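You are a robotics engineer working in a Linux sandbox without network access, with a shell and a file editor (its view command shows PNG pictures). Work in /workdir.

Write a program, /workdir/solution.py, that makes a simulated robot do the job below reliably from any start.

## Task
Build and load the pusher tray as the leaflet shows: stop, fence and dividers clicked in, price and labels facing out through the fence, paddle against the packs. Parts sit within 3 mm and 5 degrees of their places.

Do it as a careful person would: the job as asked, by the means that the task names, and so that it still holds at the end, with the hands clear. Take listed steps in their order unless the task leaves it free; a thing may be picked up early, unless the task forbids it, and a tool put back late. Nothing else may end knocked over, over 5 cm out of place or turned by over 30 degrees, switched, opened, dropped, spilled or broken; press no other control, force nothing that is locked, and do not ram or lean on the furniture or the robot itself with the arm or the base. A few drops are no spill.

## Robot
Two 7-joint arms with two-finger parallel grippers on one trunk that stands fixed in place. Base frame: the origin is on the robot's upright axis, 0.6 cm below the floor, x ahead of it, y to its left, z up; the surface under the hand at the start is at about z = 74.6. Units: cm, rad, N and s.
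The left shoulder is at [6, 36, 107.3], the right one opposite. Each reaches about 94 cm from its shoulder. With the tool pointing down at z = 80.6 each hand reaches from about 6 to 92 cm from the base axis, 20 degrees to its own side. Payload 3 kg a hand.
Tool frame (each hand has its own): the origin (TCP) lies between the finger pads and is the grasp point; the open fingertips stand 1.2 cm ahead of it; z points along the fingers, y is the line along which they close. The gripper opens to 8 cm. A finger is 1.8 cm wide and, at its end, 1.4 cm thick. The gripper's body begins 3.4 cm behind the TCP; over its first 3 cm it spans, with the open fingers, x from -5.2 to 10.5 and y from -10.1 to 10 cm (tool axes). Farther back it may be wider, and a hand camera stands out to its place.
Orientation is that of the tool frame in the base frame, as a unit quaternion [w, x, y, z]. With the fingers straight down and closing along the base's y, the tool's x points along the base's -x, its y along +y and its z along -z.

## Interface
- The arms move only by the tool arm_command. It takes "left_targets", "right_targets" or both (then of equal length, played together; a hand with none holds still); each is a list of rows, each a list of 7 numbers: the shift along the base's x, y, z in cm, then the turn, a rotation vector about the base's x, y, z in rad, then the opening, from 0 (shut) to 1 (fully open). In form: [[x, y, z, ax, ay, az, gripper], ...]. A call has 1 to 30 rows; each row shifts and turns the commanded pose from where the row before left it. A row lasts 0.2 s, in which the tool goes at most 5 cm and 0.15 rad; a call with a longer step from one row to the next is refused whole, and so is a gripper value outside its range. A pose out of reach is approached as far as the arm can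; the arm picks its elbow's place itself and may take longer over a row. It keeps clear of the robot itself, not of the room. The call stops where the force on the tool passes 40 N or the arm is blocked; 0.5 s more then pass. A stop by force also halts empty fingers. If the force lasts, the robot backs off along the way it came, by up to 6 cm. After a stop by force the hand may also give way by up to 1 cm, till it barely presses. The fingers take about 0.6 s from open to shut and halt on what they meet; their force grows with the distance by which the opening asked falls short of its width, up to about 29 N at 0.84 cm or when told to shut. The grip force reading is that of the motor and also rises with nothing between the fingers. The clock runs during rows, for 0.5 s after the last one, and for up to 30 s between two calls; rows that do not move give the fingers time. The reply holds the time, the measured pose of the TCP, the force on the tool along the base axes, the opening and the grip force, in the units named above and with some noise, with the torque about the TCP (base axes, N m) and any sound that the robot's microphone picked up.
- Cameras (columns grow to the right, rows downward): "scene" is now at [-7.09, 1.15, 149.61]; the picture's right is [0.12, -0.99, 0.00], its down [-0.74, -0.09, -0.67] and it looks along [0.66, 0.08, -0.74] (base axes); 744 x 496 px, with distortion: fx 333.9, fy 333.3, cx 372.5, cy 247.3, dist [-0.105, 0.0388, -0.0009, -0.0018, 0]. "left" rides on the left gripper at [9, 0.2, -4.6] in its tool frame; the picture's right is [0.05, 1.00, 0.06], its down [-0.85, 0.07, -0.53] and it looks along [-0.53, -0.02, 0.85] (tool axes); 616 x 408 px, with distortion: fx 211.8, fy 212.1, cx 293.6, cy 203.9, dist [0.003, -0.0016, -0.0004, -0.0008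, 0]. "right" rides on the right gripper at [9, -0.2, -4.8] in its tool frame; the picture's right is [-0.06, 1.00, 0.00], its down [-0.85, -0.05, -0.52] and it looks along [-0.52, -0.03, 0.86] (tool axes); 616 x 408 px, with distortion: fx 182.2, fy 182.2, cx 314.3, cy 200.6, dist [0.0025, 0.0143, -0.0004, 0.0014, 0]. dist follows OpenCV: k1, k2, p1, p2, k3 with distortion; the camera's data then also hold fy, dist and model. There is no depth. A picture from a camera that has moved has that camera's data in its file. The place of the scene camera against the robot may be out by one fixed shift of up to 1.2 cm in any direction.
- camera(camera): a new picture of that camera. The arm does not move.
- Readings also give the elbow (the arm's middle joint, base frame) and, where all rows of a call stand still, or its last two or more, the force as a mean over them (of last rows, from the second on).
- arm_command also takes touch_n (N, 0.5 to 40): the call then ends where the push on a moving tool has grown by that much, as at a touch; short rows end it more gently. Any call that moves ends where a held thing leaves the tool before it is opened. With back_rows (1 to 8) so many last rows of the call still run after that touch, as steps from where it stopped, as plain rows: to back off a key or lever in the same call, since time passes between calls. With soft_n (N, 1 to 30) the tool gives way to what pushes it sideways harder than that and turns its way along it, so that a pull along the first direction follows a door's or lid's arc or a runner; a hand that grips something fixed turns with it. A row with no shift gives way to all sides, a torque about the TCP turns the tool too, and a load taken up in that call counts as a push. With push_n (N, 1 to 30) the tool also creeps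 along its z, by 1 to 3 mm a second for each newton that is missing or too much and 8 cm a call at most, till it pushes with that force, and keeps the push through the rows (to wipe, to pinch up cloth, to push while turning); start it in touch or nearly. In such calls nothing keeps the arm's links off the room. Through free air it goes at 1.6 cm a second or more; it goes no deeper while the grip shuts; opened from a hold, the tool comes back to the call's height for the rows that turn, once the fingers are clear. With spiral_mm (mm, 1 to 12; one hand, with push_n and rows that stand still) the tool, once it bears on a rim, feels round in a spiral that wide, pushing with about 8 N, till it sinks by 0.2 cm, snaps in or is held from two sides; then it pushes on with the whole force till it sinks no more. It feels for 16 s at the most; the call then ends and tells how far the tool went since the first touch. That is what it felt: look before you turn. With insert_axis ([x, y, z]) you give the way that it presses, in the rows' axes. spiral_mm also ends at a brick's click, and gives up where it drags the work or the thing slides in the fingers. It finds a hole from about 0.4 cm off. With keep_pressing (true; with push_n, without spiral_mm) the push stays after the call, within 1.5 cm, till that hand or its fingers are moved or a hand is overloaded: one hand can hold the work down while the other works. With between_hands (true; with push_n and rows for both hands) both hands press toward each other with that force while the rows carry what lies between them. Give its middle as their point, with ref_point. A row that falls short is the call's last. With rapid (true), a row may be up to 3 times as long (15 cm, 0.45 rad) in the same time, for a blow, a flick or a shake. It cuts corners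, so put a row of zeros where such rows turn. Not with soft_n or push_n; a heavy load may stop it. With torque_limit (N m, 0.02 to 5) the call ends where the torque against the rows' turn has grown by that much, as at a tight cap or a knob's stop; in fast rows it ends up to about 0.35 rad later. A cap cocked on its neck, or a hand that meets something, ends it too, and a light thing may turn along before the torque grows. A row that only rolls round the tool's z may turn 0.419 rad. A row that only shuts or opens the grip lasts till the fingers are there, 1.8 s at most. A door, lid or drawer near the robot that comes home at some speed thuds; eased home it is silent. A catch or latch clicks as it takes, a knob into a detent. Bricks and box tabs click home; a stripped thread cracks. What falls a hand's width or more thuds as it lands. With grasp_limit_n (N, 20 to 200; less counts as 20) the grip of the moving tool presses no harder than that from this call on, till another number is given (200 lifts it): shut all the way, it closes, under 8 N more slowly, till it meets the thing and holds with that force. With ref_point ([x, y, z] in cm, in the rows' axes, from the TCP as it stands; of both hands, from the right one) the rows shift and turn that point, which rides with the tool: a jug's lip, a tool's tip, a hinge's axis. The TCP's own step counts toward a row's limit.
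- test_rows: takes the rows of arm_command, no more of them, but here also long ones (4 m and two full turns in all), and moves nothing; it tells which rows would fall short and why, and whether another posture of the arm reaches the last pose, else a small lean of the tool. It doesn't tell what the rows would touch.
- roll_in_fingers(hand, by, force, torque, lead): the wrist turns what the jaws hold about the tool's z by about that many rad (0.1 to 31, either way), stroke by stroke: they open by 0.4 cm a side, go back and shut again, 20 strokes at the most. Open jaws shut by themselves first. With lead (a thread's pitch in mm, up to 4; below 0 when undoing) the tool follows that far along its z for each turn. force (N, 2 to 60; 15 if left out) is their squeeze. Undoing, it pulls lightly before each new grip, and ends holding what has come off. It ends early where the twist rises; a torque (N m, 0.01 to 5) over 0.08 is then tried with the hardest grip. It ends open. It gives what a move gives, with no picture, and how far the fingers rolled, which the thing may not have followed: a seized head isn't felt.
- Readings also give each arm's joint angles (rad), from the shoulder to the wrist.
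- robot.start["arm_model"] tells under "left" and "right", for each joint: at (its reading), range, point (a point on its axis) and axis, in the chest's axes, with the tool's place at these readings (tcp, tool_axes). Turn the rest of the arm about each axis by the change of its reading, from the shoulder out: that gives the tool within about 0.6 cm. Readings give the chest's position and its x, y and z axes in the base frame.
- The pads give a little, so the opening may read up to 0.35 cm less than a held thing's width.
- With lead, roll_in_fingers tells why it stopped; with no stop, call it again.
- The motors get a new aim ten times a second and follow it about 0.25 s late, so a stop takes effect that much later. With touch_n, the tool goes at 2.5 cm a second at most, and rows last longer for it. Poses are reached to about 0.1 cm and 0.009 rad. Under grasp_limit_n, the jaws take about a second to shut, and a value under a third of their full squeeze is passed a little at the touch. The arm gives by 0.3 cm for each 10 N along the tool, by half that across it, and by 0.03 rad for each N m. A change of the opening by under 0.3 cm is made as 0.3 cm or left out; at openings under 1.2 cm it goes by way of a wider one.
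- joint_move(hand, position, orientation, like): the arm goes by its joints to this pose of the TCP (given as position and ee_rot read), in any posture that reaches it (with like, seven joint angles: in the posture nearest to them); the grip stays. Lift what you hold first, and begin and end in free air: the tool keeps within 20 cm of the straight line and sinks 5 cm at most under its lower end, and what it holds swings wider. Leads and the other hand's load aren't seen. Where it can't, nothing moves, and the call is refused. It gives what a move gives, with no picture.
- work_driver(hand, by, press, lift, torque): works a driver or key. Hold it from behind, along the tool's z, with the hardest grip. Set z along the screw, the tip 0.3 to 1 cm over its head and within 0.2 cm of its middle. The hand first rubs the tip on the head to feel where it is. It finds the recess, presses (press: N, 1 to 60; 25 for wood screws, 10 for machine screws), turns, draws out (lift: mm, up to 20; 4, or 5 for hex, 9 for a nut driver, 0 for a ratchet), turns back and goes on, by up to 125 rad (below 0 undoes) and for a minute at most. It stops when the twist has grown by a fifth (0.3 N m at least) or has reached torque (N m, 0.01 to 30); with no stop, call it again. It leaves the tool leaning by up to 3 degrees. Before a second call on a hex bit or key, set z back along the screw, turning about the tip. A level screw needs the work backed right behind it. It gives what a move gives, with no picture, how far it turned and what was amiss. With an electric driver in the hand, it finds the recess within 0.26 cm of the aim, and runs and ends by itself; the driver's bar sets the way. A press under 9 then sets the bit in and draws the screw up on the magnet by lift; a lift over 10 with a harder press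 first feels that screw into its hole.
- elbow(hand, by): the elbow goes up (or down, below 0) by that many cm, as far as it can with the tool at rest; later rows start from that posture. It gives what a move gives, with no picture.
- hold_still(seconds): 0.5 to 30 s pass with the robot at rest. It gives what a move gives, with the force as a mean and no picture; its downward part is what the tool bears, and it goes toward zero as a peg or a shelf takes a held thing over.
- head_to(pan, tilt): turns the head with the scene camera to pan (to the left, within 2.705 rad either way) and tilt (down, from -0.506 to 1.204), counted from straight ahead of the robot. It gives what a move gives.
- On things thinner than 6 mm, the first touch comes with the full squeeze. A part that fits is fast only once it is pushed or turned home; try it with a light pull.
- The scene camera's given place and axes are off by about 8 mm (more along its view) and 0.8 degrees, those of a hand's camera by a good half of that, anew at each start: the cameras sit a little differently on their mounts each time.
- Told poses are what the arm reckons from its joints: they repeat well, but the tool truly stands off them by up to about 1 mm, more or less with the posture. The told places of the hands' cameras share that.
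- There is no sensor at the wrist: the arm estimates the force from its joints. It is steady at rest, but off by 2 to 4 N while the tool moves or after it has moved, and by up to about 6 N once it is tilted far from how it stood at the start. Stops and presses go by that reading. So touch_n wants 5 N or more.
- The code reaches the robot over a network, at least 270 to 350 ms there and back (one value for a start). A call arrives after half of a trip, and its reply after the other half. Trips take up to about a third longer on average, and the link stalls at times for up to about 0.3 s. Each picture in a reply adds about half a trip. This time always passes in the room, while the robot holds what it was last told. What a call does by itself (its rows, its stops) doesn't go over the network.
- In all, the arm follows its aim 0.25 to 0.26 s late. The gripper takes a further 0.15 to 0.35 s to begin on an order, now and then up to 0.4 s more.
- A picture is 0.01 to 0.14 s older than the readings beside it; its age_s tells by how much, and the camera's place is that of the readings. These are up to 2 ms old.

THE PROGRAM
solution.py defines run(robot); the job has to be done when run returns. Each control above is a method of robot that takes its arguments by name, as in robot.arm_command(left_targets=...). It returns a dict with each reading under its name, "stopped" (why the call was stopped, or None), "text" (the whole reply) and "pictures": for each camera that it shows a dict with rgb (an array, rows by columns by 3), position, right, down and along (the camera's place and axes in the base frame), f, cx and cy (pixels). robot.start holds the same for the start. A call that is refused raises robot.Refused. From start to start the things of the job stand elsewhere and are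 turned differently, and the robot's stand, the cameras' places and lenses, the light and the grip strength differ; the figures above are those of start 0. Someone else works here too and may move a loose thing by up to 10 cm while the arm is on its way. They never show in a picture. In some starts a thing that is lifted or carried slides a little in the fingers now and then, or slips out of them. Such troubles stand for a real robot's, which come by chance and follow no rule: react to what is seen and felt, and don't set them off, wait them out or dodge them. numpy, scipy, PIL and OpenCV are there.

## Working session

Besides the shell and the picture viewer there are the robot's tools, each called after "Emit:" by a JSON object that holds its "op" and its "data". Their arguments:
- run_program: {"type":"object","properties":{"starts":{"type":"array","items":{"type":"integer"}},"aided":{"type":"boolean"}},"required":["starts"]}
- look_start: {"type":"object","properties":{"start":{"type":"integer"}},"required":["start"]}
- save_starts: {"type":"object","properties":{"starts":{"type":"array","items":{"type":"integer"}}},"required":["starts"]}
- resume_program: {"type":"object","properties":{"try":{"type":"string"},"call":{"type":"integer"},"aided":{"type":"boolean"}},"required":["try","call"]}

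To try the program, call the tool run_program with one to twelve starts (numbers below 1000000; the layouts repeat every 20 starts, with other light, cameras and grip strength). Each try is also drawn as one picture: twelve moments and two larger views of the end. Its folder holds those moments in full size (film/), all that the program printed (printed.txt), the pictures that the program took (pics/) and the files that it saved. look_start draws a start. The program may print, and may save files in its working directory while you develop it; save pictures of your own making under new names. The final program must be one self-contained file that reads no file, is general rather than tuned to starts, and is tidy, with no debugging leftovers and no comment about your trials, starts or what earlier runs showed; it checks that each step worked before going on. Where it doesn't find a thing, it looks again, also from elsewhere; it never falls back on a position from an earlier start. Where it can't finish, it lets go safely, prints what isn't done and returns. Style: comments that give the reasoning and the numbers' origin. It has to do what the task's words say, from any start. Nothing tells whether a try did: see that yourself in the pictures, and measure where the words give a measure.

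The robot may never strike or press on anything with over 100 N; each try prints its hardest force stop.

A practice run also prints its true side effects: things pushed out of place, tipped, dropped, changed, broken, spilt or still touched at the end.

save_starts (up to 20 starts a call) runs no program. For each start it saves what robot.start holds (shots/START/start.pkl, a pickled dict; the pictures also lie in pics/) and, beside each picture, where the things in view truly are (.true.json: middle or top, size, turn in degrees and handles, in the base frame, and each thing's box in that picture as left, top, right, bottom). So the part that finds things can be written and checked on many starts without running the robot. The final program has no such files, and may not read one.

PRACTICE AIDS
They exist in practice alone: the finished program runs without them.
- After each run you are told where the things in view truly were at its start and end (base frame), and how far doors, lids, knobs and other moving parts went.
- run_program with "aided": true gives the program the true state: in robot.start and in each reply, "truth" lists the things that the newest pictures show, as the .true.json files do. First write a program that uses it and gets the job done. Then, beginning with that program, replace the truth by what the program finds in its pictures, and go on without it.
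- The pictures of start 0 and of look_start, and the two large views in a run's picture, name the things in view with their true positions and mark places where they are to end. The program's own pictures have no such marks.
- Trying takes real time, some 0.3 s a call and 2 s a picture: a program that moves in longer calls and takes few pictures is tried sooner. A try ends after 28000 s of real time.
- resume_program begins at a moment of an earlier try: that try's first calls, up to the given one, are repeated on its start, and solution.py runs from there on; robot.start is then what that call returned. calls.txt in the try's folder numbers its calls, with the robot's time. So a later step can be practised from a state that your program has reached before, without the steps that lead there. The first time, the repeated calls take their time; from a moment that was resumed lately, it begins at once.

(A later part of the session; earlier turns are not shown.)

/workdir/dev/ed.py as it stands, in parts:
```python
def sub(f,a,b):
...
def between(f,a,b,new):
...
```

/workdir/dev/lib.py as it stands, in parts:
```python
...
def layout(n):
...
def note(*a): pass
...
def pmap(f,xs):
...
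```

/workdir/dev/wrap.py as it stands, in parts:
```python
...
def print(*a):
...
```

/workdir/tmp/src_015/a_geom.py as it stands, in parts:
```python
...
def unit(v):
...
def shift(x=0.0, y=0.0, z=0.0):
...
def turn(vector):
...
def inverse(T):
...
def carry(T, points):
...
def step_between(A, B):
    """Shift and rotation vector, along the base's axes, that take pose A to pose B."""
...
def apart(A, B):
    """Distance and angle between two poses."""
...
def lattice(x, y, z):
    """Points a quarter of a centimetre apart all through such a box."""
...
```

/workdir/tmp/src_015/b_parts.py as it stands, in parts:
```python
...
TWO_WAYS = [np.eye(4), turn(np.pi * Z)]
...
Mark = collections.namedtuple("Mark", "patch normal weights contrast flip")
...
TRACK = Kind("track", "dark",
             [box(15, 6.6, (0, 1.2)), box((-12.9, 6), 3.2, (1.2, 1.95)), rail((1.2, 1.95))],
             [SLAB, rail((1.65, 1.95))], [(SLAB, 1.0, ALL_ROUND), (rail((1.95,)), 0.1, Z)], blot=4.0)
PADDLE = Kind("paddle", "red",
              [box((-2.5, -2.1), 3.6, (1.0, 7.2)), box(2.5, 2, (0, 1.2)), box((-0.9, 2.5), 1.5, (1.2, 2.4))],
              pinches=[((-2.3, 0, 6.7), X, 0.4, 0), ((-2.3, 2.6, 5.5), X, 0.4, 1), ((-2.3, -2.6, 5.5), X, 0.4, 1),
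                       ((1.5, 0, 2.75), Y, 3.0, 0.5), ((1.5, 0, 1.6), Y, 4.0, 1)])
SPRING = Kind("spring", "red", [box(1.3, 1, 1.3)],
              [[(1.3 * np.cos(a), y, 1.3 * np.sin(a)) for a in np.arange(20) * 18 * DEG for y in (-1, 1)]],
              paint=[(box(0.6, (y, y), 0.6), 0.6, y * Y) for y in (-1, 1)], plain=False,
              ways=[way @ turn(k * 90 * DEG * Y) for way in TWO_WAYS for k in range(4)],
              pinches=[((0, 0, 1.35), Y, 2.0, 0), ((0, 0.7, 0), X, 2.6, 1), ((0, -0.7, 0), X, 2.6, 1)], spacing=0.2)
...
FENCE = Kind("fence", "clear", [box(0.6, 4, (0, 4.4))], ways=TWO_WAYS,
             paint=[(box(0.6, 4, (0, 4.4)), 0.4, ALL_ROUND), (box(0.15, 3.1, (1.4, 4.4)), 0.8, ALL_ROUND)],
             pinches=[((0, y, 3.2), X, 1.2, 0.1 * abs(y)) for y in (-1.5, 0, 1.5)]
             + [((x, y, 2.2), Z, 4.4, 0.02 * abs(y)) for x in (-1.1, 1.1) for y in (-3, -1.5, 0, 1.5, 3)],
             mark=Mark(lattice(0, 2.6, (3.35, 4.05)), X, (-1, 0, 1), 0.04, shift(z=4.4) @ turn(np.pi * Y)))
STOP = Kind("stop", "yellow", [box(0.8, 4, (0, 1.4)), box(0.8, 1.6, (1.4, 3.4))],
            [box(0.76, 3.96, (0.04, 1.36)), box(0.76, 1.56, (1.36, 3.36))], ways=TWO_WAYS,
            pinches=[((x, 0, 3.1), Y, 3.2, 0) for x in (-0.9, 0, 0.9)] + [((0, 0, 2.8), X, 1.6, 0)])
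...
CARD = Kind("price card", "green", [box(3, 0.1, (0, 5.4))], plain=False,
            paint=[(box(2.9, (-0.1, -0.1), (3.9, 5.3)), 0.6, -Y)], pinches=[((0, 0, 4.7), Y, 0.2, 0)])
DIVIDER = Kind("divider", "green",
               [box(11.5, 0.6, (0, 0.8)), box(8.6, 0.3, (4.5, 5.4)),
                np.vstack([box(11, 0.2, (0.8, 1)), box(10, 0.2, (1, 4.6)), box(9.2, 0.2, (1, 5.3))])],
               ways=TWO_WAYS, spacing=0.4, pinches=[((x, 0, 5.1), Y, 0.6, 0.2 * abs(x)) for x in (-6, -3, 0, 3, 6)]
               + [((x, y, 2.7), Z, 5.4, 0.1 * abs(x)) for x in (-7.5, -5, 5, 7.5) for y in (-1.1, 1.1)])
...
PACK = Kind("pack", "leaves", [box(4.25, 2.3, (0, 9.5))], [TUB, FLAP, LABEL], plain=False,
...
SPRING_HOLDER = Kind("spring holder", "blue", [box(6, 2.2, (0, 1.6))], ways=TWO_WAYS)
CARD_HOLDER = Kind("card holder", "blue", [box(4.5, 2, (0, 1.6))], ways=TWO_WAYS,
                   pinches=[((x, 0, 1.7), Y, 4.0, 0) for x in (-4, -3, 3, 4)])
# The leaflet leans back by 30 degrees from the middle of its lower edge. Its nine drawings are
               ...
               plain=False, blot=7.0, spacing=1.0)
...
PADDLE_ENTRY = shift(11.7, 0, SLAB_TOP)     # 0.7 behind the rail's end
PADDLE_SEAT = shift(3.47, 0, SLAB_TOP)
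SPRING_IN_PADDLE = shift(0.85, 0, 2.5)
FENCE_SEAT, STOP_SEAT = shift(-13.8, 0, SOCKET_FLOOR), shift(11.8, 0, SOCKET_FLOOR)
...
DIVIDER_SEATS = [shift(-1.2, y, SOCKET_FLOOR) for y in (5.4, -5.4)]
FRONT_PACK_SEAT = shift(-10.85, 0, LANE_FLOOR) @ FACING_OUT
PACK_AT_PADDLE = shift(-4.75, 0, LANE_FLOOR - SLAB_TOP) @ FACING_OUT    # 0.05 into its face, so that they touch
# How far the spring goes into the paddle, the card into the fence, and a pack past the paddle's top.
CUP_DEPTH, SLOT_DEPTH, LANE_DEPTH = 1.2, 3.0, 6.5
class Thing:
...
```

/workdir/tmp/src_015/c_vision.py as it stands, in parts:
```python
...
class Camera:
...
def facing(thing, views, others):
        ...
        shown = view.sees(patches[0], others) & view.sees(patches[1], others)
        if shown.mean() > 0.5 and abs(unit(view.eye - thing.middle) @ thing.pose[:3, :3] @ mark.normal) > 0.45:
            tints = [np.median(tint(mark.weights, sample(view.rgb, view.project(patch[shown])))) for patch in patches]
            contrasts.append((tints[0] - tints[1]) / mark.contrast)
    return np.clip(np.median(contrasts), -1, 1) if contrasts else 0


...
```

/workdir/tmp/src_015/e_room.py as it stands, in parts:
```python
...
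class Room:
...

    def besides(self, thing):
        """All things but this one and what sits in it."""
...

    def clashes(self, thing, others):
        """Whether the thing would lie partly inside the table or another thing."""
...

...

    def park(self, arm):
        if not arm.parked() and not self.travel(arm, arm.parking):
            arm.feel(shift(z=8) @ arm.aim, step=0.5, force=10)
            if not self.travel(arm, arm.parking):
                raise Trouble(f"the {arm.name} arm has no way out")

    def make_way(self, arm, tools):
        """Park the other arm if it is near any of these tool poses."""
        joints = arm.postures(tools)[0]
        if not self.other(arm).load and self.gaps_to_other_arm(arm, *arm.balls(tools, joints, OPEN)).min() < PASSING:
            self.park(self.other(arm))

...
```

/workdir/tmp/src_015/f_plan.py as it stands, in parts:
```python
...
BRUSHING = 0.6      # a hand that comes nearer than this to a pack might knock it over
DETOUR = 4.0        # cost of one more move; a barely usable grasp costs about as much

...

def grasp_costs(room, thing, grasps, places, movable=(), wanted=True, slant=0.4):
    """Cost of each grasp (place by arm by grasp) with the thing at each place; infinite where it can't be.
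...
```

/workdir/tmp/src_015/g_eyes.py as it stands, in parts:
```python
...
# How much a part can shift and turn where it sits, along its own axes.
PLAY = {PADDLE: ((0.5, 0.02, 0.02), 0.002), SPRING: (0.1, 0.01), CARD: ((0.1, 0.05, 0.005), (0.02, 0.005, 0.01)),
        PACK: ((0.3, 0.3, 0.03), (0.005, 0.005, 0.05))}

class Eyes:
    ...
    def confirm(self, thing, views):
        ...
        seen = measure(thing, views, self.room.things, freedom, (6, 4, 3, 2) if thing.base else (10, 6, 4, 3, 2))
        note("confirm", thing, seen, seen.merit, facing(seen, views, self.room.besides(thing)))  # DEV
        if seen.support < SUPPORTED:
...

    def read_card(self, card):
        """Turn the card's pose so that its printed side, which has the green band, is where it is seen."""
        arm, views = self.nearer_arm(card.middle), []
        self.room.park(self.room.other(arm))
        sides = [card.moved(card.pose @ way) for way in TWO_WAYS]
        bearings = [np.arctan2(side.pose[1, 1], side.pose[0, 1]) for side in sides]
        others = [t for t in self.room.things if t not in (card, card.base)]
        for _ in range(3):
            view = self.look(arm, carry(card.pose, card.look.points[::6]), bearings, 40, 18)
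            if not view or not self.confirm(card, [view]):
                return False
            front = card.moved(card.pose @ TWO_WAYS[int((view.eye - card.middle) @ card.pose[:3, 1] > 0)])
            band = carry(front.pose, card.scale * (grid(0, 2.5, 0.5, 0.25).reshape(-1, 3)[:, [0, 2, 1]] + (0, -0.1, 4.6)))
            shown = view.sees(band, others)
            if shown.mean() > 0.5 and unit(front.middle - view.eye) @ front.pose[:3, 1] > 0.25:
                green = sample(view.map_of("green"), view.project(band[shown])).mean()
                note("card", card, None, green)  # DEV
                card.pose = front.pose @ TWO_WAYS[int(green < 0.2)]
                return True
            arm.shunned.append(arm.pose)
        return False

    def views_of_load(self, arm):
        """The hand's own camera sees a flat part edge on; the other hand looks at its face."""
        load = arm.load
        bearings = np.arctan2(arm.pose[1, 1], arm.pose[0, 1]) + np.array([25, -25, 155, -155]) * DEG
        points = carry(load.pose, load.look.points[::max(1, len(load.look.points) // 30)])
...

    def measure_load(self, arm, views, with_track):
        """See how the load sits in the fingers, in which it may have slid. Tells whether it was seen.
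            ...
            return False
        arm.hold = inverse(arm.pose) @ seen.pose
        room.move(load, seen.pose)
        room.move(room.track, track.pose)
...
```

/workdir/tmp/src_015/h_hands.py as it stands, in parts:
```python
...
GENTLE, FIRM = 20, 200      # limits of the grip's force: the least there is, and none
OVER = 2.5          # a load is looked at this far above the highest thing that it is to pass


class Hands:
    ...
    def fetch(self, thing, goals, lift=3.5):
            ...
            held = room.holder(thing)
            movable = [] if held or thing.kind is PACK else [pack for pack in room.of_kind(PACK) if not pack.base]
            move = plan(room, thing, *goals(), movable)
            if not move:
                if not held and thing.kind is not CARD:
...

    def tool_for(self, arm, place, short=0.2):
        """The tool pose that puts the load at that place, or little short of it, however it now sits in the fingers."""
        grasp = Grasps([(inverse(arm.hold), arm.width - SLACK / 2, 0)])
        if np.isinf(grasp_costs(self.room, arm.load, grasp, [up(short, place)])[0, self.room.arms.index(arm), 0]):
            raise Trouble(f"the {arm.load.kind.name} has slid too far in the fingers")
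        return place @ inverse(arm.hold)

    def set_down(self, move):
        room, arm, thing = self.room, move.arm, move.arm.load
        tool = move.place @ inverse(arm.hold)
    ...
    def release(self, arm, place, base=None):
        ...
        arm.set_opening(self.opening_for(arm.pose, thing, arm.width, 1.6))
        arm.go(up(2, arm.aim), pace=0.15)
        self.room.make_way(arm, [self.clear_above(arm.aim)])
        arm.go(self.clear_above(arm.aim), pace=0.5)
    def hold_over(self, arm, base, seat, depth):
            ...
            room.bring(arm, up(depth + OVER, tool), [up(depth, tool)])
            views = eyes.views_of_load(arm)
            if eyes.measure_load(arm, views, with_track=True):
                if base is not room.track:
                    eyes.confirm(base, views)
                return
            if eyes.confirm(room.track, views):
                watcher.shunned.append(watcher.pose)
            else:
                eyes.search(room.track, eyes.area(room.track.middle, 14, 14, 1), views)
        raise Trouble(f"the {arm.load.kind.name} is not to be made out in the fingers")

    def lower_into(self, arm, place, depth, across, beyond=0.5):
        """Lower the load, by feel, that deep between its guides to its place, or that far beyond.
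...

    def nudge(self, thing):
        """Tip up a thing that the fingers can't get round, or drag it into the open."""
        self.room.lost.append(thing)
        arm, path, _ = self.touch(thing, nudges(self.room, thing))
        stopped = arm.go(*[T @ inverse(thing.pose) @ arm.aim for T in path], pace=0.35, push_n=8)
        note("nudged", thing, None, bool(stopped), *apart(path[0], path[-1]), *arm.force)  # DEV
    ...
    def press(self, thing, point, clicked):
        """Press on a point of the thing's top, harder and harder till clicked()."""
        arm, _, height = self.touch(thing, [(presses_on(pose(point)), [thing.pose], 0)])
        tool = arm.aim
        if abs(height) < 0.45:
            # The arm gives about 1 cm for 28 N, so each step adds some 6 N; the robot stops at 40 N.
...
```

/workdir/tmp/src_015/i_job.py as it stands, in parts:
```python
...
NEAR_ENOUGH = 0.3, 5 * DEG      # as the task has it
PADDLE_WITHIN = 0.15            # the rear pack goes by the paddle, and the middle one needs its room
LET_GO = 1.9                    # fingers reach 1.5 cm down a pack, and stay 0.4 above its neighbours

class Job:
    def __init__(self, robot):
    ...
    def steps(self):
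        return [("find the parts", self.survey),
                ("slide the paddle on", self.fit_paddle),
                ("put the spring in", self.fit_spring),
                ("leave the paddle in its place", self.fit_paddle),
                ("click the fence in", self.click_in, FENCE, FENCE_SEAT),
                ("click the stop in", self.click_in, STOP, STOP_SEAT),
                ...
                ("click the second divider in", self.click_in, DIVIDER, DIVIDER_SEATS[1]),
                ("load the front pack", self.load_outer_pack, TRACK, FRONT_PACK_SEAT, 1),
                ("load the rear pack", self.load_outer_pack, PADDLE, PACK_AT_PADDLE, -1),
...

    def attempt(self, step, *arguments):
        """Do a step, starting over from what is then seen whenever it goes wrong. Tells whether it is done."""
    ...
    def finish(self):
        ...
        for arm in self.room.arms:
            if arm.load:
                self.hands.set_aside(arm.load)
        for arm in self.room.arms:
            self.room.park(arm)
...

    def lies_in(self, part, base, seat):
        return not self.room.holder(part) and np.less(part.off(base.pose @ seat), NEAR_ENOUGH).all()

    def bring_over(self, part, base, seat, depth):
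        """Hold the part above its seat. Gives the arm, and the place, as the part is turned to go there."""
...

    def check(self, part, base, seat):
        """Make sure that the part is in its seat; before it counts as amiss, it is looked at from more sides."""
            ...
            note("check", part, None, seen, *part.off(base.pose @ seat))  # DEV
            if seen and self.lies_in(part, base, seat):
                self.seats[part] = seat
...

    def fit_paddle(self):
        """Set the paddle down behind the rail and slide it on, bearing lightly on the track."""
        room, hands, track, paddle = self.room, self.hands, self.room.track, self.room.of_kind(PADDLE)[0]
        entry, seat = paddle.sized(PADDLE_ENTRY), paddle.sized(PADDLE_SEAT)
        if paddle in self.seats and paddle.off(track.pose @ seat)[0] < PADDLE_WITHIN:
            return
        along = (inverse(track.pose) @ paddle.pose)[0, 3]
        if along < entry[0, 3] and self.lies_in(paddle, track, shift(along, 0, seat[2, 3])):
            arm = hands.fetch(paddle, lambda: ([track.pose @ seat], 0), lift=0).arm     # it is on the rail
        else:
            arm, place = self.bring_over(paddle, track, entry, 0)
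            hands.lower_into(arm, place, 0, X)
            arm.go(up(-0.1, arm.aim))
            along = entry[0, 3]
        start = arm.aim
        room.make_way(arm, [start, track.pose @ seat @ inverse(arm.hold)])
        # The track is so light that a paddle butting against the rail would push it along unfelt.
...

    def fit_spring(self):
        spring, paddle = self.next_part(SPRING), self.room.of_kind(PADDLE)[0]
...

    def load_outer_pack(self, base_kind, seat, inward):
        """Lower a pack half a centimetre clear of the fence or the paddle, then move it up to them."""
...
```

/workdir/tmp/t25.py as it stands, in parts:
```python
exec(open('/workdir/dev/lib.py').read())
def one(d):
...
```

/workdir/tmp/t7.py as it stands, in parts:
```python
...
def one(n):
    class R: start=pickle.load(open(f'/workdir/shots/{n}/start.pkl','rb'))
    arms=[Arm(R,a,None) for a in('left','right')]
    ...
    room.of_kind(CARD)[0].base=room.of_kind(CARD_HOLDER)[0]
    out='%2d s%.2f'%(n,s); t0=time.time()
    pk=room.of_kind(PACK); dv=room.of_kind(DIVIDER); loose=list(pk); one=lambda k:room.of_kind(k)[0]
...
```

```bash
cd /workdir && cat > tmp/e.py <<'E'
exec(open('/workdir/dev/ed.py').read())
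# parts
sub('b_parts.py','''            paint=[(box(2.9, (-0.1, -0.1), (3.9, 5.3)), 0.6, -Y)], pinches=[((0, 0, 4.7), Y, 0.2, 0)])''',
'''            paint=[(box(2.9, (-0.1, -0.1), (3.9, 5.3)), 0.6, -Y)], pinches=[((0, 0, 4.7), Y, 0.2, 0)],
            mark=Mark(lattice(2.6, 0, (4.15, 5.15)), -Y, (-1, 1, 0), 0.12, turn(np.pi * Z)))''')
sub('b_parts.py','''[box(4.5, 2, (0, 1.6))], ways=TWO_WAYS,
                   pinches''','''[box(4.5, 2, (0, 1.6))],
                   pinches''')
sub('b_parts.py','''PADDLE_SEAT = shift(3.47, 0, SLAB_TOP)
''','''PADDLE_BACK = shift(8.3, 0, SLAB_TOP)       # 0.2 before the stop, which leaves room for fingers between the packs
PADDLE_SEAT = shift(3.42, 0, SLAB_TOP)      # 0.13 ahead of the drawing, which leaves air between it and the packs
''')
between('b_parts.py','FRONT_PACK_SEAT =','# How far the spring','''PACK_SEATS = [shift(x, 0, LANE_FLOOR) @ FACING_OUT for x in (-10.8, -6.05, -1.35)]
PACK_PITCH, PACK_TO_PADDLE = 4.6, 4.8       # between their middles when they touch
''')
# vision
between('c_vision.py','        if shown.mean() > 0.5 and abs(unit(view.eye','    return np.clip(np.median(contrasts)','''        towards = unit(view.eye - thing.middle) @ thing.pose[:3, :3] @ mark.normal
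        if shown.mean() > (0.18 if thing.kind is CARD else 0.5) and abs(towards) > 0.45:
            here, flipped = [np.median(tint(mark.weights, sample(view.rgb, view.project(patch[shown])))) / mark.contrast
                             for patch in patches]
            # The card's two patches lie back to back, and only the nearer one shows.
            contrasts.append(np.sign(towards) * (2 * here - 1) if thing.kind is CARD else here - flipped)
''')
# eyes
sub('g_eyes.py','PADDLE: ((0.5, 0.02, 0.02), 0.002), SPRING: (0.1, 0.01), CARD: ((0.1, 0.05, 0.005), (0.02, 0.005, 0.01)),\n        PACK','PADDLE: ((0.5, 0.05, 0.02), (0.002, 0.002, 0.01)), SPRING: (0.1, 0.01),\n        CARD: ((0.1, 0.05, 0.005), (0.02, 0.005, 0.01)), PACK')
sub('g_eyes.py','''        note("confirm", thing, seen,''','''        if thing.kind is TRACK and seen.support < 0.76:     # its long edges also fit if it has slid along itself
            slid = ranked(measure(seen.moved(seen.pose @ shift(x)), views, self.room.besides(thing))
                          for x in np.arange(-9, 9.1, 1.5))[0]
            seen = slid if slid.merit > seen.merit + 0.04 and apart(slid.pose, seen.pose)[0] > 0.3 else seen
        note("confirm", thing, seen,''')
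between('g_eyes.py','    def read_card(','    def measure_load','''    def read_card(self, card):
        """Look at one of the card's faces, to see which is the printed one. Tells whether the card is there."""
        arm = self.nearer_arm(card.middle)
        self.room.park(self.room.other(arm))
        bearings = np.arctan2(card.pose[1, 1], card.pose[0, 1]) + np.array([0, np.pi])
        for _ in range(3):
            view = self.look(arm, carry(card.pose, card.look.points[::6]), bearings, 40, 18)
            if not view or not self.confirm(card, [view]):
                return False
            if facing(card, [view], self.room.besides(card)) > 0.2:
                break
            arm.shunned.append(arm.pose)
        return True

    def views_at_hand(self, arm, thing):
        """The hand's own camera sees a flat part edge on; the other hand looks at its face."""
        bearings = np.arctan2(arm.pose[1, 1], arm.pose[0, 1]) + np.array([25, -25, 155, -155]) * DEG
        points = carry(thing.pose, thing.look.points[::max(1, len(thing.look.points) // 30)])
        return [view for view in (self.look(self.room.other(arm), points, bearings, 35, 22), self.picture(arm)) if view]

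    def views_of_load(self, arm):
        views = self.views_at_hand(arm, arm.load)
        arm.check_load()
        return views

''')
sub('g_eyes.py','''        arm.hold = inverse(arm.pose) @ seen.pose
''','''        if load.kind is CARD and facing(seen, views, others) < -0.2:
            seen.pose = seen.pose @ CARD.mark.flip
        arm.hold = inverse(arm.pose) @ seen.pose
''')
# room
between('e_room.py','    def park(self, arm):','    def make_way','''    def park(self, arm):
        """If the way is barred, the other arm leaves first; else this one feels its way up."""
        other = self.other(arm)
        for _ in range(4):
            if arm.parked() or self.travel(arm, arm.parking):
                return
            if other.parked() or other.load or not self.travel(other, other.parking):
                arm.feel(shift(z=6) @ arm.aim, step=0.5, force=10)
        raise Trouble(f"the {arm.name} arm has no way out")

''')
sub('e_room.py','''    def besides(self, thing):''','''    def along(self, thing):
        """How far behind the track's middle the thing is."""
        return (inverse(self.track.pose) @ thing.pose)[0, 3]

    def besides(self, thing):''')
# plan
sub('f_plan.py','''def grasp_costs(''','''def pushes_on(paddle, side):
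    """Poses of the shut hand, RUN_UP behind the paddle's cup (side 1) or before its plate (side -1).

    The fingertips are just so high that the hand's body passes over the dividers.
    """
    spot = paddle.sized(shift(2.5 * side, 0, 1.4 if side > 0 else 2.2))
    for lean, roll, way in itertools.product(range(0, 41, 5), (-10, 0, 10), TWO_WAYS):
        tool = spot @ turn(roll * DEG * X) @ turn(side * lean * DEG * Y) @ shift(0.9 * side, 0, FINGERTIP) @ way @ DOWN
        centres, radii = hand_balls(tool, 0)
        if (paddle.body.gap(centres) - radii - 0.2 * (radii > 1.2)).min() > -0.1:
            yield shift(side * RUN_UP) @ tool, 0, abs(roll) / 5


def grasp_costs(''')
sub('f_plan.py','''DETOUR = 4.0 ''','''RUN_UP = 0.5        # room between the fingertips and what they are about to push
DETOUR = 4.0 ''')
# hands
between('h_hands.py','    def tool_for(','    def set_down','''    def tool_for(self, arm, place, short=0.2):
        """The tool pose that puts the load at that place, or little short of it, however it now sits in the fingers."""
        tool, grasp = place @ inverse(arm.hold), Grasps([(inverse(arm.hold), arm.width - SLACK / 2, 0)])
        costs = grasp_costs(self.room, arm.load, grasp, [up(short, place)])
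        if np.isinf(costs[0, self.room.arms.index(arm), 0]) or apart(arm.pose, tool)[1] > 25 * DEG:
            raise Trouble(f"the {arm.load.kind.name} does not sit in the fingers as planned")
        return tool

''')
between('h_hands.py','''            views = eyes.views_of_load(arm)
            if eyes.measure_load(arm, views, with_track=True):''','        raise Trouble(f"the {arm.load.kind.name} is not to be made out in the fingers")\n\n    def lower_into','''            views = eyes.views_of_load(arm)
            if not eyes.confirm(room.track, views):
                eyes.search(room.track, eyes.area(room.track.middle, 14, 14, 1), views)
            elif not eyes.measure_load(arm, views, with_track=True):
                watcher.shunned.append(watcher.pose)
            elif np.linalg.norm((base.pose @ seat @ inverse(arm.hold) - tool)[:2, 3]) < 3:
                if base is not room.track:
                    eyes.confirm(base, views)
                return
''')
between('h_hands.py','    def lower_into(','    def nudge(','''    def lower_into(self, arm, place, depth, across):
        """Lower the load, by feel, that deep between its guides to its place.

        Where it lands on their rim, it is tried a little to either side along across, its own axis.
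        """
        tool = self.tool_for(arm, place)
        self.room.make_way(arm, [up(depth, tool), up(depth / 2, tool), tool])
        arm.go(up(depth + OVER - 0.5, tool), pace=0.3)

        def height():
            arm.check_load()
            return arm.pose[2, 3] - tool[2, 3]

        for aside in (0, 0.12, -0.12, 0.24, -0.24):
            goal = pose(aside * place[:3, :3] @ across) @ tool
            touched = arm.feel(arm.aim_for(up(depth + 0.5, goal)), step=0.4)
            if not touched:
                arm.settle(up(depth + 0.5, goal))
                touched = depth > 1.5 and (arm.feel(arm.aim_for(up(depth - 0.7, goal)))
                                           or arm.feel(arm.aim_for(up(0.5, goal)), step=0.35))
            if not touched:
                arm.feel(arm.aim_for(up(-0.5, goal)))
            note("lower", arm.load, None, aside, *step_between(goal, arm.pose)[:3])  # DEV
            too_soon = height() > depth + 0.35      # it must have slid down in the fingers
            if height() > PROUD and not too_soon:
                self.wiggle(arm)
                arm.feel(up(-height() - 0.5, arm.aim))
                note("wiggled", arm.load, None, *step_between(goal, arm.pose)[:3])  # DEV
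            if height() < PROUD:
                return
            arm.go(up(max(depth + 0.6 - height(), 0.5), arm.aim), pace=0.15)
            if too_soon:
                break
        raise Trouble(f"the {arm.load.kind.name} does not go into its seat")

    def wiggle(self, arm):
        """Friction can hold a part on the bevel of its seat: circle and twist by a millimetre, under about 3 N."""
        about, twist = pose(arm.load.middle), 0.12 / arm.load.body.radius
        start = up(-0.12, arm.aim)
        arm.go(*[shift(0.12 * np.cos(a), 0.12 * np.sin(a)) @ about @ turn(twist * np.sin(1.5 * a) * Z) @ inverse(about) @ start
                 for a in np.arange(0, 720, 45) * DEG], start)

    def reach(self, thing, options):
        """Choose where the shut fingertips go, from options (their poses, the thing's path, drawback).

        Gives the arm, the tool's poses along the path, and the path.
        """
        room, choices = self.room, []
        moving_too = [t for t in room.things if t.base is thing or thing.kind is PADDLE and t.kind is PACK and t.base]
        for grasps, path, drawback in options:
            costs = drawback + sum(grasp_costs(room, thing, grasps, places, movable, slant=0.7).max(axis=0, initial=0)
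                                   for places, movable in ((path[:1], ()), (path[1:], moving_too)))
            costs += [[np.dot(apart(arm.pose, thing.pose @ T), (0.002, 0.1)) for T in grasps.tools] for arm in room.arms]
            arm, grasp = np.unravel_index(costs.argmin(), costs.shape)
            choices.append((costs.min(), room.arms[arm], [T @ grasps.tools[grasp] for T in path], path))
        cost, *choice = min(choices, key=lambda choice: choice[0], default=[np.inf])
        note("reach", thing, None, cost)  # DEV
        if np.isinf(cost):
            raise Trouble(f"no hand can get at the {thing.kind.name}")
        return choice

    def touch(self, arm, tools):
        """Set the shut fingertips down at the first of these tool poses. Tells how much too high they met something."""
        arm.opening = 0
        self.room.bring(arm, up(OVER, tools[0]), tools)
        if not arm.feel(arm.aim_for(up(0.5, tools[0])), step=0.4):
            arm.feel(arm.aim_for(up(-0.8, tools[0])))
        note("touch", None, None, *step_between(tools[0], arm.pose)[:3])  # DEV
        return arm.pose[2, 3] - tools[0][2, 3]

    def push_paddle(self, paddle, to):
        """Push the paddle along the rail to that x. The fingertips push low down: from above it would tilt and jam."""
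        room, eyes, track = self.room, self.eyes, self.room.track
        side = np.sign(room.along(paddle) - to)
        path = [paddle.pose, track.pose @ shift(to, 0, SLAB_TOP * track.scale)]
        arm, tools, _ = self.reach(paddle, [(Grasps(pushes_on(paddle, side)), path, 0)])
        arm.opening = 0
        room.bring(arm, self.clear_above(tools[0]), tools)
        if not eyes.confirm(paddle, eyes.views_at_hand(arm, paddle)):
            room.lost.append(paddle)
        tool = paddle.pose @ inverse(path[0]) @ tools[0]
        room.make_way(arm, [up(5, tool), *tools])
        if room.lost or apart(tool, tools[0])[0] > 1 or arm.feel(arm.aim_for(tool), step=0.4):
            arm.shunned.append(tool)
            raise Trouble("the paddle is not where it was")
        slack = RUN_UP
        # The track is so light that a paddle that sticks would take it along unfelt: each stroke is checked by eye.
        for most in (2.5, 4, 4, 4, 4, 4):
            left = side * (room.along(paddle) - to)
            if left < 0.06:
                break
            stroke, before = min(left - 0.3 * (left > 0.6) - 0.3 * slack, most), arm.pose
            arm.feel(arm.aim_for(pose(-side * (slack + stroke) * track.pose[:3, 0]) @ before), min(stroke / 4, 0.25) + 0.05, 12)
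            expected = paddle.moved(pose(step_between(before, arm.pose)[:3] + side * slack * track.pose[:3, 0]) @ paddle.pose)
            views = eyes.views_at_hand(arm, paddle) if room.other(arm).parked() else [eyes.picture(a) for a in room.arms]
            eyes.confirm(track, views)
            room.slide(paddle, room.along(expected))
            seen, slack = eyes.confirm(paddle, views), 0
            note("pushed", paddle, None, stroke, side * (room.along(paddle) - to), *arm.force)  # DEV
            if not seen or side * (room.along(paddle) - to) > left - stroke + 1:
                room.lost.append(paddle)
                break
        arm.go(pose(side * RUN_UP * track.pose[:3, 0]) @ arm.aim, pace=0.1)
        self.lift_off(arm)
        if room.lost:
            raise Trouble("the paddle does not slide along the rail")

''')
sub('h_hands.py','''        arm.go(up(2, arm.aim), pace=0.15)
        self.room.make_way''','''        self.lift_off(arm)

    def lift_off(self, arm):
        arm.go(up(2, arm.aim), pace=0.15)
        self.room.make_way''')
sub('h_hands.py','''        arm, path, _ = self.touch(thing, nudges(self.room, thing))
''','''        arm, tools, path = self.reach(thing, nudges(self.room, thing))
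        self.touch(arm, tools)
''')
sub('h_hands.py','''        arm, _, height = self.touch(thing, [(presses_on(pose(point)), [thing.pose], 0)])
        tool = arm.aim
''','''        arm, tools, _ = self.reach(thing, [(presses_on(pose(point)), [thing.pose], 0)])
        height, tool = self.touch(arm, tools), arm.aim
''')
sub('h_hands.py','''that it is to pass
''','''that it is to pass
PROUD = 0.42        # till it is pressed, a part stands up to 0.3 above its socket's floor; on the rim, 0.6
''')
sub('e_room.py','''    def besides(self, thing):''','''    def slide(self, paddle, to):
        """Note that the paddle has slid along the rail to that x, and the packs before it as far as they had to."""
        packs = sorted((pack for pack in self.of_kind(PACK) if pack.base), key=self.along, reverse=True)
        for number, thing in enumerate([paddle, *packs]):
            ahead = (PACK_TO_PADDLE + (number - 1) * PACK_PITCH) * thing.scale
            far = min(to - ahead - self.along(thing), 0) if number else to - self.along(thing)
            self.move(thing, pose(far * self.track.pose[:3, 0]) @ thing.pose)

    def besides(self, thing):''')
# job
between('i_job.py','PADDLE_WITHIN =','class Job','''PADDLE_WITHIN = 0.13, 3 * DEG   # the packs go by the paddle
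PACK_WITHIN = 0.2, 4 * DEG      # while they can still be taken out again


''')
sub('i_job.py','''                ("slide the paddle on", self.fit_paddle),
                ("put the spring in", self.fit_spring),
                ("leave the paddle in its place", self.fit_paddle),
''','''                ("slide the paddle on", self.fit_paddle),
                ("put the spring in", self.fit_spring),
''')
between('i_job.py','                ("load the front pack"','    def attempt','''                ("push the paddle back", self.move_paddle, PADDLE_BACK),
                ("load the front pack", self.load_front_pack),
                ("load the rear pack", self.load_rear_pack),
                ("load the middle pack", self.load_middle_pack),
                ("push the paddle against the packs", self.move_paddle, PADDLE_SEAT),
                ("find every part in its place", self.inspect)]

''')
between('i_job.py','    def lies_in(','    def bring_over','''    def lies_in(self, part, base, seat, within=NEAR_ENOUGH):
        return not self.room.holder(part) and np.less(part.off(base.pose @ seat), within).all()

''')
sub('i_job.py','def check(self, part, base, seat):','def check(self, part, base, seat, within=NEAR_ENOUGH):')
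sub('i_job.py','if seen and self.lies_in(part, base, seat):','if seen and self.lies_in(part, base, seat, within):')
between('i_job.py','    def fit_paddle(','    def fit_spring','''    def fit_paddle(self):
        """Set the paddle down behind the rail, and push it on."""
        room, paddle = self.room, self.room.of_kind(PADDLE)[0]
        entry = paddle.sized(PADDLE_ENTRY)
        in_line = shift(min(room.along(paddle), entry[0, 3]), 0, entry[2, 3])
        self.put_in(paddle, room.track, in_line if self.lies_in(paddle, room.track, in_line) else entry, 0, X)
        self.move_paddle(PADDLE_SEAT, (0.25, 3 * DEG))

    def move_paddle(self, seat, within=PADDLE_WITHIN):
        room, paddle = self.room, self.room.of_kind(PADDLE)[0]
        seat = paddle.sized(seat)
        if abs(room.along(paddle) - seat[0, 3]) > within[0] / 2:
            self.hands.push_paddle(paddle, seat[0, 3])
        self.check(paddle, room.track, seat, within)

''')
between('i_job.py','    def load_outer_pack(','\n\ndef run','''    def load_pack(self, x, clear=0.0):
        """Stand a pack in the lane at that x. It is lowered so far clear of the fence or paddle, and then moved up."""
        pack, track = self.next_part(PACK), self.room.track
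        seat, depth = pack.sized(PACK_SEATS[0]), LANE_DEPTH * pack.scale
        seat[0, 3] = x
        if not self.lies_in(pack, track, seat, PACK_WITHIN):
            arm, place = self.bring_over(pack, track, shift(clear) @ seat, depth)
            self.hands.lower_into(arm, place, depth, Y)
            tool = track.pose @ seat @ inverse(arm.hold)
            tool[2, 3] = arm.pose[2, 3] + 0.08
            arm.go(up(0.15, arm.aim), tool, pace=0.04)
            arm.settle(tool)
            self.hands.release(arm, track.pose @ seat, track)
        self.check(pack, track, seat, PACK_WITHIN)

    def packs_in_lane(self):
        return sorted((part for part in self.seats if part.kind is PACK), key=self.room.along)

    def load_front_pack(self):
        self.load_pack(PACK_SEATS[0][0, 3] * self.room.track.scale, 0.5)

    def load_rear_pack(self):
        paddle = self.room.of_kind(PADDLE)[0]
        self.load_pack(self.room.along(paddle) - PACK_TO_PADDLE * paddle.scale - 0.05, -0.5)

    def load_middle_pack(self):
        self.load_pack(np.mean([self.room.along(pack) for pack in self.packs_in_lane()]))

    def inspect(self):
        """Look over the parts that are not clicked fast."""
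        self.seats.update((pack, pack.sized(seat)) for pack, seat in zip(self.packs_in_lane(), PACK_SEATS))
        for part, seat in self.seats.items():
            if part.kind in (SPRING, PACK):
                self.check(part, part.base, seat)
''')
E
python tmp/e.py && sh dev/build.sh && cat > tmp/t26.py <<'E'
# push planning on 20 layouts
exec(open('/workdir/dev/lib.py').read())
def one(n):
    class R: start=pickle.load(open(f'/workdir/shots/{n}/start.pkl','rb'))
    arms=[Arm(R,a,None) for a in('left','right')]
    things,s,z=layout(n); things.sort(key=lambda t:t.kind is not TRACK); room=Room(arms,z); room.things=things; room.unseen=0
    tr=room.track
    if not room.of_kind(LEAFLET): things.append(Thing(LEAFLET,1,pose(tr.pose[:3,3]+21*X)))
    room.footing=np.vstack([carry(t.pose,t.body.corners) for t in things]); room.footing[:,2]=z
    H=Hands(room,None); one=lambda k:room.of_kind(k)[0]; pd=one(PADDLE); out='%2d s%.2f'%(n,s)
    def put(t,seat,base=tr): t.pose=base.pose@t.sized(seat); t.base=base
    def push(seat):
        to=seat[0,3]*s; side=np.sign(room.along(pd)-to); path=[pd.pose,tr.pose@pd.sized(seat)]; c=[]
        globals()['note']=lambda *a:c.append(a[-1])
        try:
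            arm,tools,_=H.reach(pd,[(Grasps(pushes_on(pd,side)),path,0)]); T=inverse(pd.pose)@tools[0]
            o=' %s%.1f(%.0f,%.0f,cam%+d)'%(arm.name[0],c[0],np.degrees(np.arcsin(T[0,2])),np.degrees(np.arcsin(T[1,2])),np.sign(T[0,0]*side))
        except Trouble: o=' FAIL'
        room.slide(pd,to); return o
    put(pd,PADDLE_ENTRY); out+=push(PADDLE_SEAT)
    put(one(SPRING),SPRING_IN_PADDLE,pd); put(one(FENCE),FENCE_SEAT); put(one(STOP),STOP_SEAT); put(one(CARD),CARD_SEAT)
    for d,se in zip(room.of_kind(DIVIDER),DIVIDER_SEATS): put(d,se)
    out+=push(PADDLE_BACK)
    for p,x in zip(room.of_kind(PACK),(-10.7,3.3,-3.7)):
        se=shift(x,0,LANE_FLOOR)@FACING_OUT; m=plan(room,p,[tr.pose@p.sized(se)]); out+=' p%.1f'%plan.cost[0] if m else ' pFAIL'; put(p,se)
    out+=push(PADDLE_SEAT)+str(np.round([room.along(p)/s for p in room.of_kind(PACK)],2))
    return out
for o in pmap(one,range(20)): print(o)
E
OMP_NUM_THREADS=1 python tmp/t26.py
```

```text
 0 s0.98 r0.9(0,0,cam+1) l6.8(10,-0,cam+1) p0.3 p0.3 p1.3 FAIL[-10.7   -1.38  -5.98]
 1 s0.97 l1.0(0,0,cam-1) r6.9(10,0,cam-1) p0.3 p0.3 p1.2 FAIL[-10.7   -1.38  -5.98]
 2 s0.98 r1.1(0,0,cam+1) r6.8(10,0,cam-1) p0.3 p0.3 p1.2 FAIL[-10.7   -1.38  -5.98]
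 3 s1.07 r2.7(0,0,cam-1) r6.8(10,-0,cam+1) p1.7 p0.3 p0.7 FAIL[-10.7   -1.38  -5.98]
 4 s1.07 FAIL r6.7(10,-0,cam-1) p0.3 p0.3 p0.7 FAIL[-10.7   -1.38  -5.98]
 5 s1.02 r0.9(0,0,cam-1) l6.8(10,0,cam+1) p0.2 p0.4 p0.9 FAIL[-10.7   -1.38  -5.98]
 6 s1.07 r0.9(0,0,cam+1) l6.8(10,0,cam+1) p0.2 p0.3 p0.7 FAIL[-10.7   -1.38  -5.98]
 7 s1.03 l0.9(0,0,cam-1) r6.8(10,-0,cam-1) p0.3 p0.3 p0.9 FAIL[-10.7   -1.38  -5.98]
 8 s0.94 r1.0(0,0,cam+1) r6.8(5,-0,cam-1) p0.3 p0.3 p1.7 FAIL[-10.7   -1.38  -5.98]
 9 s1.06 l1.1(0,0,cam+1) r6.8(10,-0,cam+1) p0.3 p0.3 p0.8 FAIL[-10.7   -1.38  -5.98]
10 s0.95 l1.0(0,0,cam-1) l6.7(5,-0,cam+1) p0.3 p0.3 p1.4 FAIL[-10.7   -1.38  -5.98]
11 s1.04 r0.9(0,0,cam+1) r6.8(10,0,cam-1) p0.3 p0.3 p0.8 FAIL[-10.7   -1.38  -5.98]
12 s0.99 r0.9(0,0,cam+1) l6.8(10,-0,cam+1) p0.3 p0.3 p1.1 FAIL[-10.7   -1.38  -5.98]
13 s0.94 l0.9(0,0,cam-1) l6.7(5,-0,cam+1) p0.3 p0.4 p1.6 FAIL[-10.7   -1.38  -5.98]
14 s1.04 r0.9(0,0,cam+1) l6.8(10,-0,cam+1) p0.2 p0.3 p0.8 FAIL[-10.7   -1.38  -5.98]
15 s1.06 r0.9(0,0,cam+1) r6.8(10,-0,cam-1) p0.2 p1.6 p0.8 FAIL[-10.7   -1.38  -5.98]
16 s0.99 r0.9(0,0,cam-1) l6.8(10,0,cam+1) p0.3 p0.3 p1.1 FAIL[-10.7   -1.38  -5.98]
17 s0.96 l2.8(-15,-0,cam+1) r6.7(5,0,cam+1) p0.3 p0.5 p1.8 FAIL[-10.7   -1.38  -5.98]
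18 s1.00 FAIL r6.8(10,0,cam+1) p0.3 p0.3 p2.0 FAIL[-10.7   -1.38  -5.98]
19 s1.05 r0.9(0,0,cam+1) l6.8(10,0,cam+1) p0.3 p0.4 p0.8 FAIL[-10.7   -1.38  -5.98]
```

```bash
cd /workdir && cat > tmp/e.py <<'E'
exec(open('/workdir/dev/ed.py').read())
between('f_plan.py','def pushes_on(','    for lean, roll, way','''def pushes_on(paddle, point):
    """Poses of the shut hand with its fingertips RUN_UP before or behind a point of the paddle."""
    spot, side = paddle.sized(pose(point)), np.sign(point[0])
''')
sub('b_parts.py','# How far the spring goes','''# Where fingertips push the paddle. They push low down, or it would tilt and jam: on its cup; on its plate,
# just so high that the hand passes over the dividers; and on its spring, just above the stop.
ON_CUP, ON_PLATE, ON_SPRING = (2.5, 0, 1.4), (-2.5, 0, 2.2), (2.0, 0, 3.1)
# How far the spring goes''')
between('h_hands.py','    def push_paddle(','        path = [paddle.pose','''    def push_paddle(self, paddle, to):
        """Push the paddle along the rail to that x."""
        room, eyes, track = self.room, self.eyes, self.room.track
        side = np.sign(room.along(paddle) - to)
        point = ON_PLATE if side < 0 else ON_SPRING if any(t.base is paddle for t in room.things) else ON_CUP
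''')
sub('h_hands.py','pushes_on(paddle, side)','pushes_on(paddle, point)')
between('h_hands.py','        room, choices = self.room, []\n','    def touch(','''        room, choices, loose = self.room, [], self.room.movable_for(thing)
        moving_too = [t for t in room.things if t.base is thing or thing.kind is PADDLE and t.kind is PACK and t.base]
        for grasps, path, drawback in options:
            costs = drawback + sum(grasp_costs(room, thing, grasps, places, movable, slant=0.7).max(axis=0, initial=0)
                                   for places, movable in ((path[:1], loose), (path[1:], loose + moving_too)))
            costs += [[np.dot(apart(arm.pose, thing.pose @ T), (0.002, 0.1)) for T in grasps.tools] for arm in room.arms]
            arm, grasp = np.unravel_index(costs.argmin(), costs.shape)
            choices.append((costs.min(), room.arms[arm], [T @ grasps.tools[grasp] for T in path], path))
        cost, arm, tools, path = min(choices, key=lambda choice: choice[0], default=[np.inf] * 4)
        note("reach", thing, None, cost)  # DEV
        if np.isinf(cost):
            raise Trouble(f"no hand can get at the {thing.kind.name}")
        for pack in loose:
            if room.gaps_to([pack], *hand_balls(tools, SLACK)).min() < BRUSHING:
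                self.set_aside(pack)
        return arm, tools, path

''')
sub('h_hands.py','''            movable = [] if held or thing.kind is PACK else [pack for pack in room.of_kind(PACK) if not pack.base]
            move = plan(room, thing, *goals(), movable)
''','''            move = plan(room, thing, *goals(), room.movable_for(thing))
''')
sub('e_room.py','''    def clashes(self''','''    def movable_for(self, thing):
        """The packs that may be set aside to get at that thing."""
        return [] if self.holder(thing) or thing.kind is PACK else [pack for pack in self.of_kind(PACK) if not pack.base]

    def clashes(self''')
E
python tmp/e.py && sh dev/build.sh && OMP_NUM_THREADS=1 python tmp/t26.py 2>&1 | tail -3; sed -i 's/H=Hands(room,None);/H=Hands(room,None); H.set_aside=lambda p:print("aside",n);/' tmp/t26.py;  OMP_NUM_THREADS=1 python tmp/t26.py | cut -d[ -f1
```

```text
    raise value
IndexError: invalid index to scalar variable.multiprocessing.pool.RemoteTraceback: 
"""
Traceback (most recent call last):
  File "/workdir/tmp/t26.py", line 20, in one
    put(pd,PADDLE_ENTRY); out+=push(PADDLE_SEAT)
                               ~~~~^^^^^^^^^^^^^
  File "/workdir/tmp/t26.py", line 16, in push
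    arm,tools,_=H.reach(pd,[(Grasps(pushes_on(pd,side)),path,0)]); T=inverse(pd.pose)@tools[0]
                             ~~~~~~^^^^^^^^^^^^^^^^^^^^
  File "/workdir/src/f_plan.py", line 21, in __init__
    self.tools, self.widths, self.costs = map(np.array, zip(*rows))
                                                        ~~~^^^^^^^
  File "/workdir/src/f_plan.py", line 50, in pushes_on
    spot, side = paddle.sized(pose(point)), np.sign(point[0])
                                                    ~~~~~^^^
IndexError: invalid index to scalar variable.
"""

The above exception was the direct cause of the following exception:

Traceback (most recent call last):
  File "/workdir/tmp/t26.py", line 28, in <module>
    for o in pmap(one,range(20)): print(o)
             ~~~~^^^^^^^^^^^^^^^
  File "<string>", line 105, in pmap
IndexError: invalid index to scalar variable.
```

```bash
cd /workdir && sed -i 's/pushes_on(pd,side)/pushes_on(pd,ON_PLATE if side<0 else ON_SPRING if one(SPRING).base else ON_CUP)/' tmp/t26.py;  OMP_NUM_THREADS=1 python tmp/t26.py 2>&1| cut -d[ -f1 | tail -24
```

```text
aside 4
aside 18
 0 s0.98 r0.9(0,0,cam+1) l6.8(10,-0,cam+1) p0.3 p0.3 p1.3 r13.5(0,0,cam+1)
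 1 s0.97 l1.0(0,0,cam-1) r6.9(10,0,cam-1) p0.3 p0.3 p1.2 r13.7(0,0,cam+1)
 2 s0.98 r1.3(0,0,cam+1) r6.8(10,0,cam-1) p0.3 p0.3 p1.2 r13.5(0,0,cam+1)
 3 s1.07 r3.2(0,0,cam-1) r6.8(10,-0,cam+1) p1.7 p0.3 p0.7 l13.2(0,0,cam+1)
 4 s1.07 r6.8(0,0,cam+1) r6.7(10,-0,cam-1) p0.3 p0.3 p0.7 r13.2(0,0,cam+1)
 5 s1.02 r0.9(0,0,cam-1) l6.8(10,0,cam+1) p0.2 p0.4 p0.9 r13.4(0,0,cam+1)
 6 s1.07 r0.9(0,0,cam+1) l6.8(10,0,cam+1) p0.2 p0.3 p0.7 r13.3(0,0,cam+1)
 7 s1.03 l0.9(0,0,cam-1) r6.8(10,-0,cam-1) p0.3 p0.3 p0.9 r13.6(0,0,cam+1)
 8 s0.94 r1.0(0,0,cam+1) r6.8(5,-0,cam-1) p0.3 p0.3 p1.7 r13.5(0,0,cam+1)
 9 s1.06 l1.6(0,0,cam+1) r6.8(10,-0,cam+1) p0.3 p0.3 p0.8 l13.3(0,0,cam+1)
10 s0.95 l1.0(0,0,cam-1) l6.7(5,-0,cam+1) p0.3 p0.3 p1.4 r13.5(0,0,cam+1)
11 s1.04 r0.9(0,0,cam+1) r6.8(10,0,cam-1) p0.3 p0.3 p0.8 r13.3(0,0,cam+1)
12 s0.99 r1.5(0,0,cam+1) l6.8(10,-0,cam+1) p0.3 p0.3 p1.1 r13.4(0,0,cam+1)
13 s0.94 l0.9(0,0,cam-1) l6.7(5,-0,cam+1) p0.3 p0.4 p1.6 r13.6(0,0,cam+1)
14 s1.04 r0.9(0,0,cam+1) l6.8(10,-0,cam+1) p0.2 p0.3 p0.8 r13.3(0,0,cam+1)
15 s1.06 l0.9(0,0,cam-1) r6.8(10,-0,cam-1) p0.2 p1.6 p0.8 r13.3(0,0,cam+1)
16 s0.99 r0.9(0,0,cam-1) l6.8(10,0,cam+1) p0.3 p0.3 p1.1 r13.5(0,0,cam+1)
17 s0.96 l3.4(-15,-0,cam-1) r6.7(5,0,cam+1) p0.3 p0.5 p1.8 l17.3(-5,-0,cam+1)
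18 s1.00 l12.4(-20,-0,cam-1) r6.8(10,0,cam+1) p0.3 p0.3 p2.0 FAIL
19 s1.05 r0.9(0,0,cam+1) l6.8(10,0,cam+1) p0.3 p0.4 p0.8 r13.3(0,0,cam+1)
```

```bash
cd /workdir && python - <<'E'
s=open('tmp/t26.py').read()
s=s.replace("except Trouble: o=' FAIL'","""except Trouble:
            o=' FAIL'; G=Grasps(pushes_on(pd,ON_SPRING))
            for P in path:
              T=P@G.tools; c,r=hand_balls(T,.6)
              for t in things:
                g=room.gaps_to([t],c,r)
                if g.min()<.3: print(t.kind.name,g[:16].round(1))
              for a in arms: print(a.name,a.postures(T)[1][:16].round(1))
            print(G.tools[:16,0,0].round(2),G.tools[:16,1,2].round(2),arms[0].postures(T[:4])[0],arms[1].postures(T[:4])[0],arms[0].low,arms[0].high)""").replace('range(20)','[18]')
open('tmp/t26b.py','w').write(s)
E
OMP_NUM_THREADS=1 python tmp/t26b.py
```

```text
aside 18
pack [-1.5  0.8 -1.3  0.8 -1.5  0.8 -0.9  1.4 -0.7  1.4 -0.9  1.4 -0.3  2.  -0.1  2. ]
stop [ 0.   0.   0.3  0.3  0.   0.  -0.1 -0.1  0.1  0.1 -0.1 -0.1 -0.2 -0.2  0.   0. ]
left [0.6 0.  inf inf inf inf 0.3 0.  1.6 1.4 inf inf 0.1 0.  0.9 0.8]
right [0.1 inf inf inf inf inf 0.6 inf inf inf inf inf inf inf inf inf]
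paddle [-0.5 -0.5 -0.5 -0.5 -0.5 -0.5 -0.3 -0.3 -0.3 -0.3 -0.3 -0.3 -0.3 -0.3 -0.3 -0.3]
spring [ 0.1  0.1  0.1  0.1  0.1  0.1  0.   0.   0.1  0.1  0.   0.  -0.  -0.  -0.  -0. ]
pack [-0.9 -1.8 -0.9 -1.6 -0.9 -1.8 -0.3 -1.5 -0.3 -1.3 -0.3 -1.5  0.3 -1.3  0.3 -1. ]
pack [-1.3  2.9 -1.3  2.9 -1.3  2.9 -0.5  3.5 -0.4  3.5 -0.5  3.5  0.3  4.   0.5  4. ]
left [1.  0.1 inf inf inf inf 0.6 0.1 inf inf inf inf 0.3 0.  inf inf]
right [0.  inf 0.1 inf inf inf 0.  inf 0.4 inf inf inf 0.  inf inf inf]
[-1.    1.   -1.    1.   -1.    1.   -1.    1.   -1.    1.   -1.    1.   -0.98  0.98 -0.98  0.98] [-0.17 -0.17  0.    0.    0.17  0.17 -0.17 -0.17  0.    0.    0.17  0.17 -0.17 -0.17  0.    0.  ] [[ 0.52  1.2  -0.01  0.89 -0.06  0.89  1.94]
 [ 0.52  1.2  -0.01  0.89 -0.06  0.89 -1.2 ]
 [ 0.51  1.48 -0.    0.32  0.    1.33  1.89]
 [ 0.51  1.48 -0.    0.32  0.    1.33 -1.25]] [[ 0.44  1.03 -0.01  1.2  -0.13  0.77 -0.85]
 [ 0.44  1.03 -0.01  1.2  -0.13  0.77  2.29]
 [ 0.42  1.15 -0.    0.94 -0.    1.05 -0.96]
 [ 0.42  1.15 -0.    0.94 -0.    1.05  2.18]] [-2.86 -1.73 -2.86  0.1  -2.86 -0.58 -3.65] [2.86 1.73 2.86 3.04 2.86 3.12 2.08]
18 s1.00 l12.4(-20,-0,cam-1) r6.8(10,0,cam+1) p0.3 p0.3 p2.0 FAIL[-10.7   -1.38  -5.98]
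```

```bash
cd /workdir && cat > tmp/e.py <<'E'
exec(open('/workdir/dev/ed.py').read())
between('f_plan.py','    for lean, roll, way','        centres, radii = hand_balls(tool, 0)','''    for lean, roll, way in itertools.product(np.arange(0, 41, 5) * DEG, np.arange(-20, 21, 5) * DEG, TWO_WAYS):
        # The two fingertips together are 1.8 cm long and 2.8 cm wide.
        tool = (spot @ shift(z=1.5 * abs(roll)) @ turn(roll * X) @ turn(side * lean * Y)
                @ shift(0.9 * side, 0, FINGERTIP) @ way @ DOWN)
''')
sub('f_plan.py','0, abs(roll) / 5','0, 12 * abs(roll)')
sub('i_job.py','''            if arm.load:
                self.hands.set_aside(arm.load)
''','''            if arm.load:
                self.hands.get_rid_of_load(arm)
''')
sub('h_hands.py','''    def tool_for(''','''    def get_rid_of_load(self, arm):
        """Leave the load on a free spot, or failing that on whatever is under it."""
        try:
            self.set_aside(arm.load)
        except Trouble:
            if arm.load:
                arm.feel(up(self.room.table - arm.aim[2, 3], arm.aim), step=0.3)
                self.release(arm, arm.load.pose)

    def tool_for(''')
E
python tmp/e.py && sh dev/build.sh && OMP_NUM_THREADS=1 python tmp/t26.py 2>&1 | grep -e '^1[78]' -e FAIL
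```

```text
17 s0.96 l3.4(-15,-0,cam-1) r6.7(5,0,cam+1) p0.3 p0.5 p1.8 l16.1(-0,-5,cam+1)[-10.7   -1.38  -5.98]
18 s1.00 l10.2(-15,-5,cam-1) r6.8(10,0,cam+1) p0.3 p0.3 p2.0 l17.1(-5,-5,cam+1)[-10.7   -1.38  -5.98]
```

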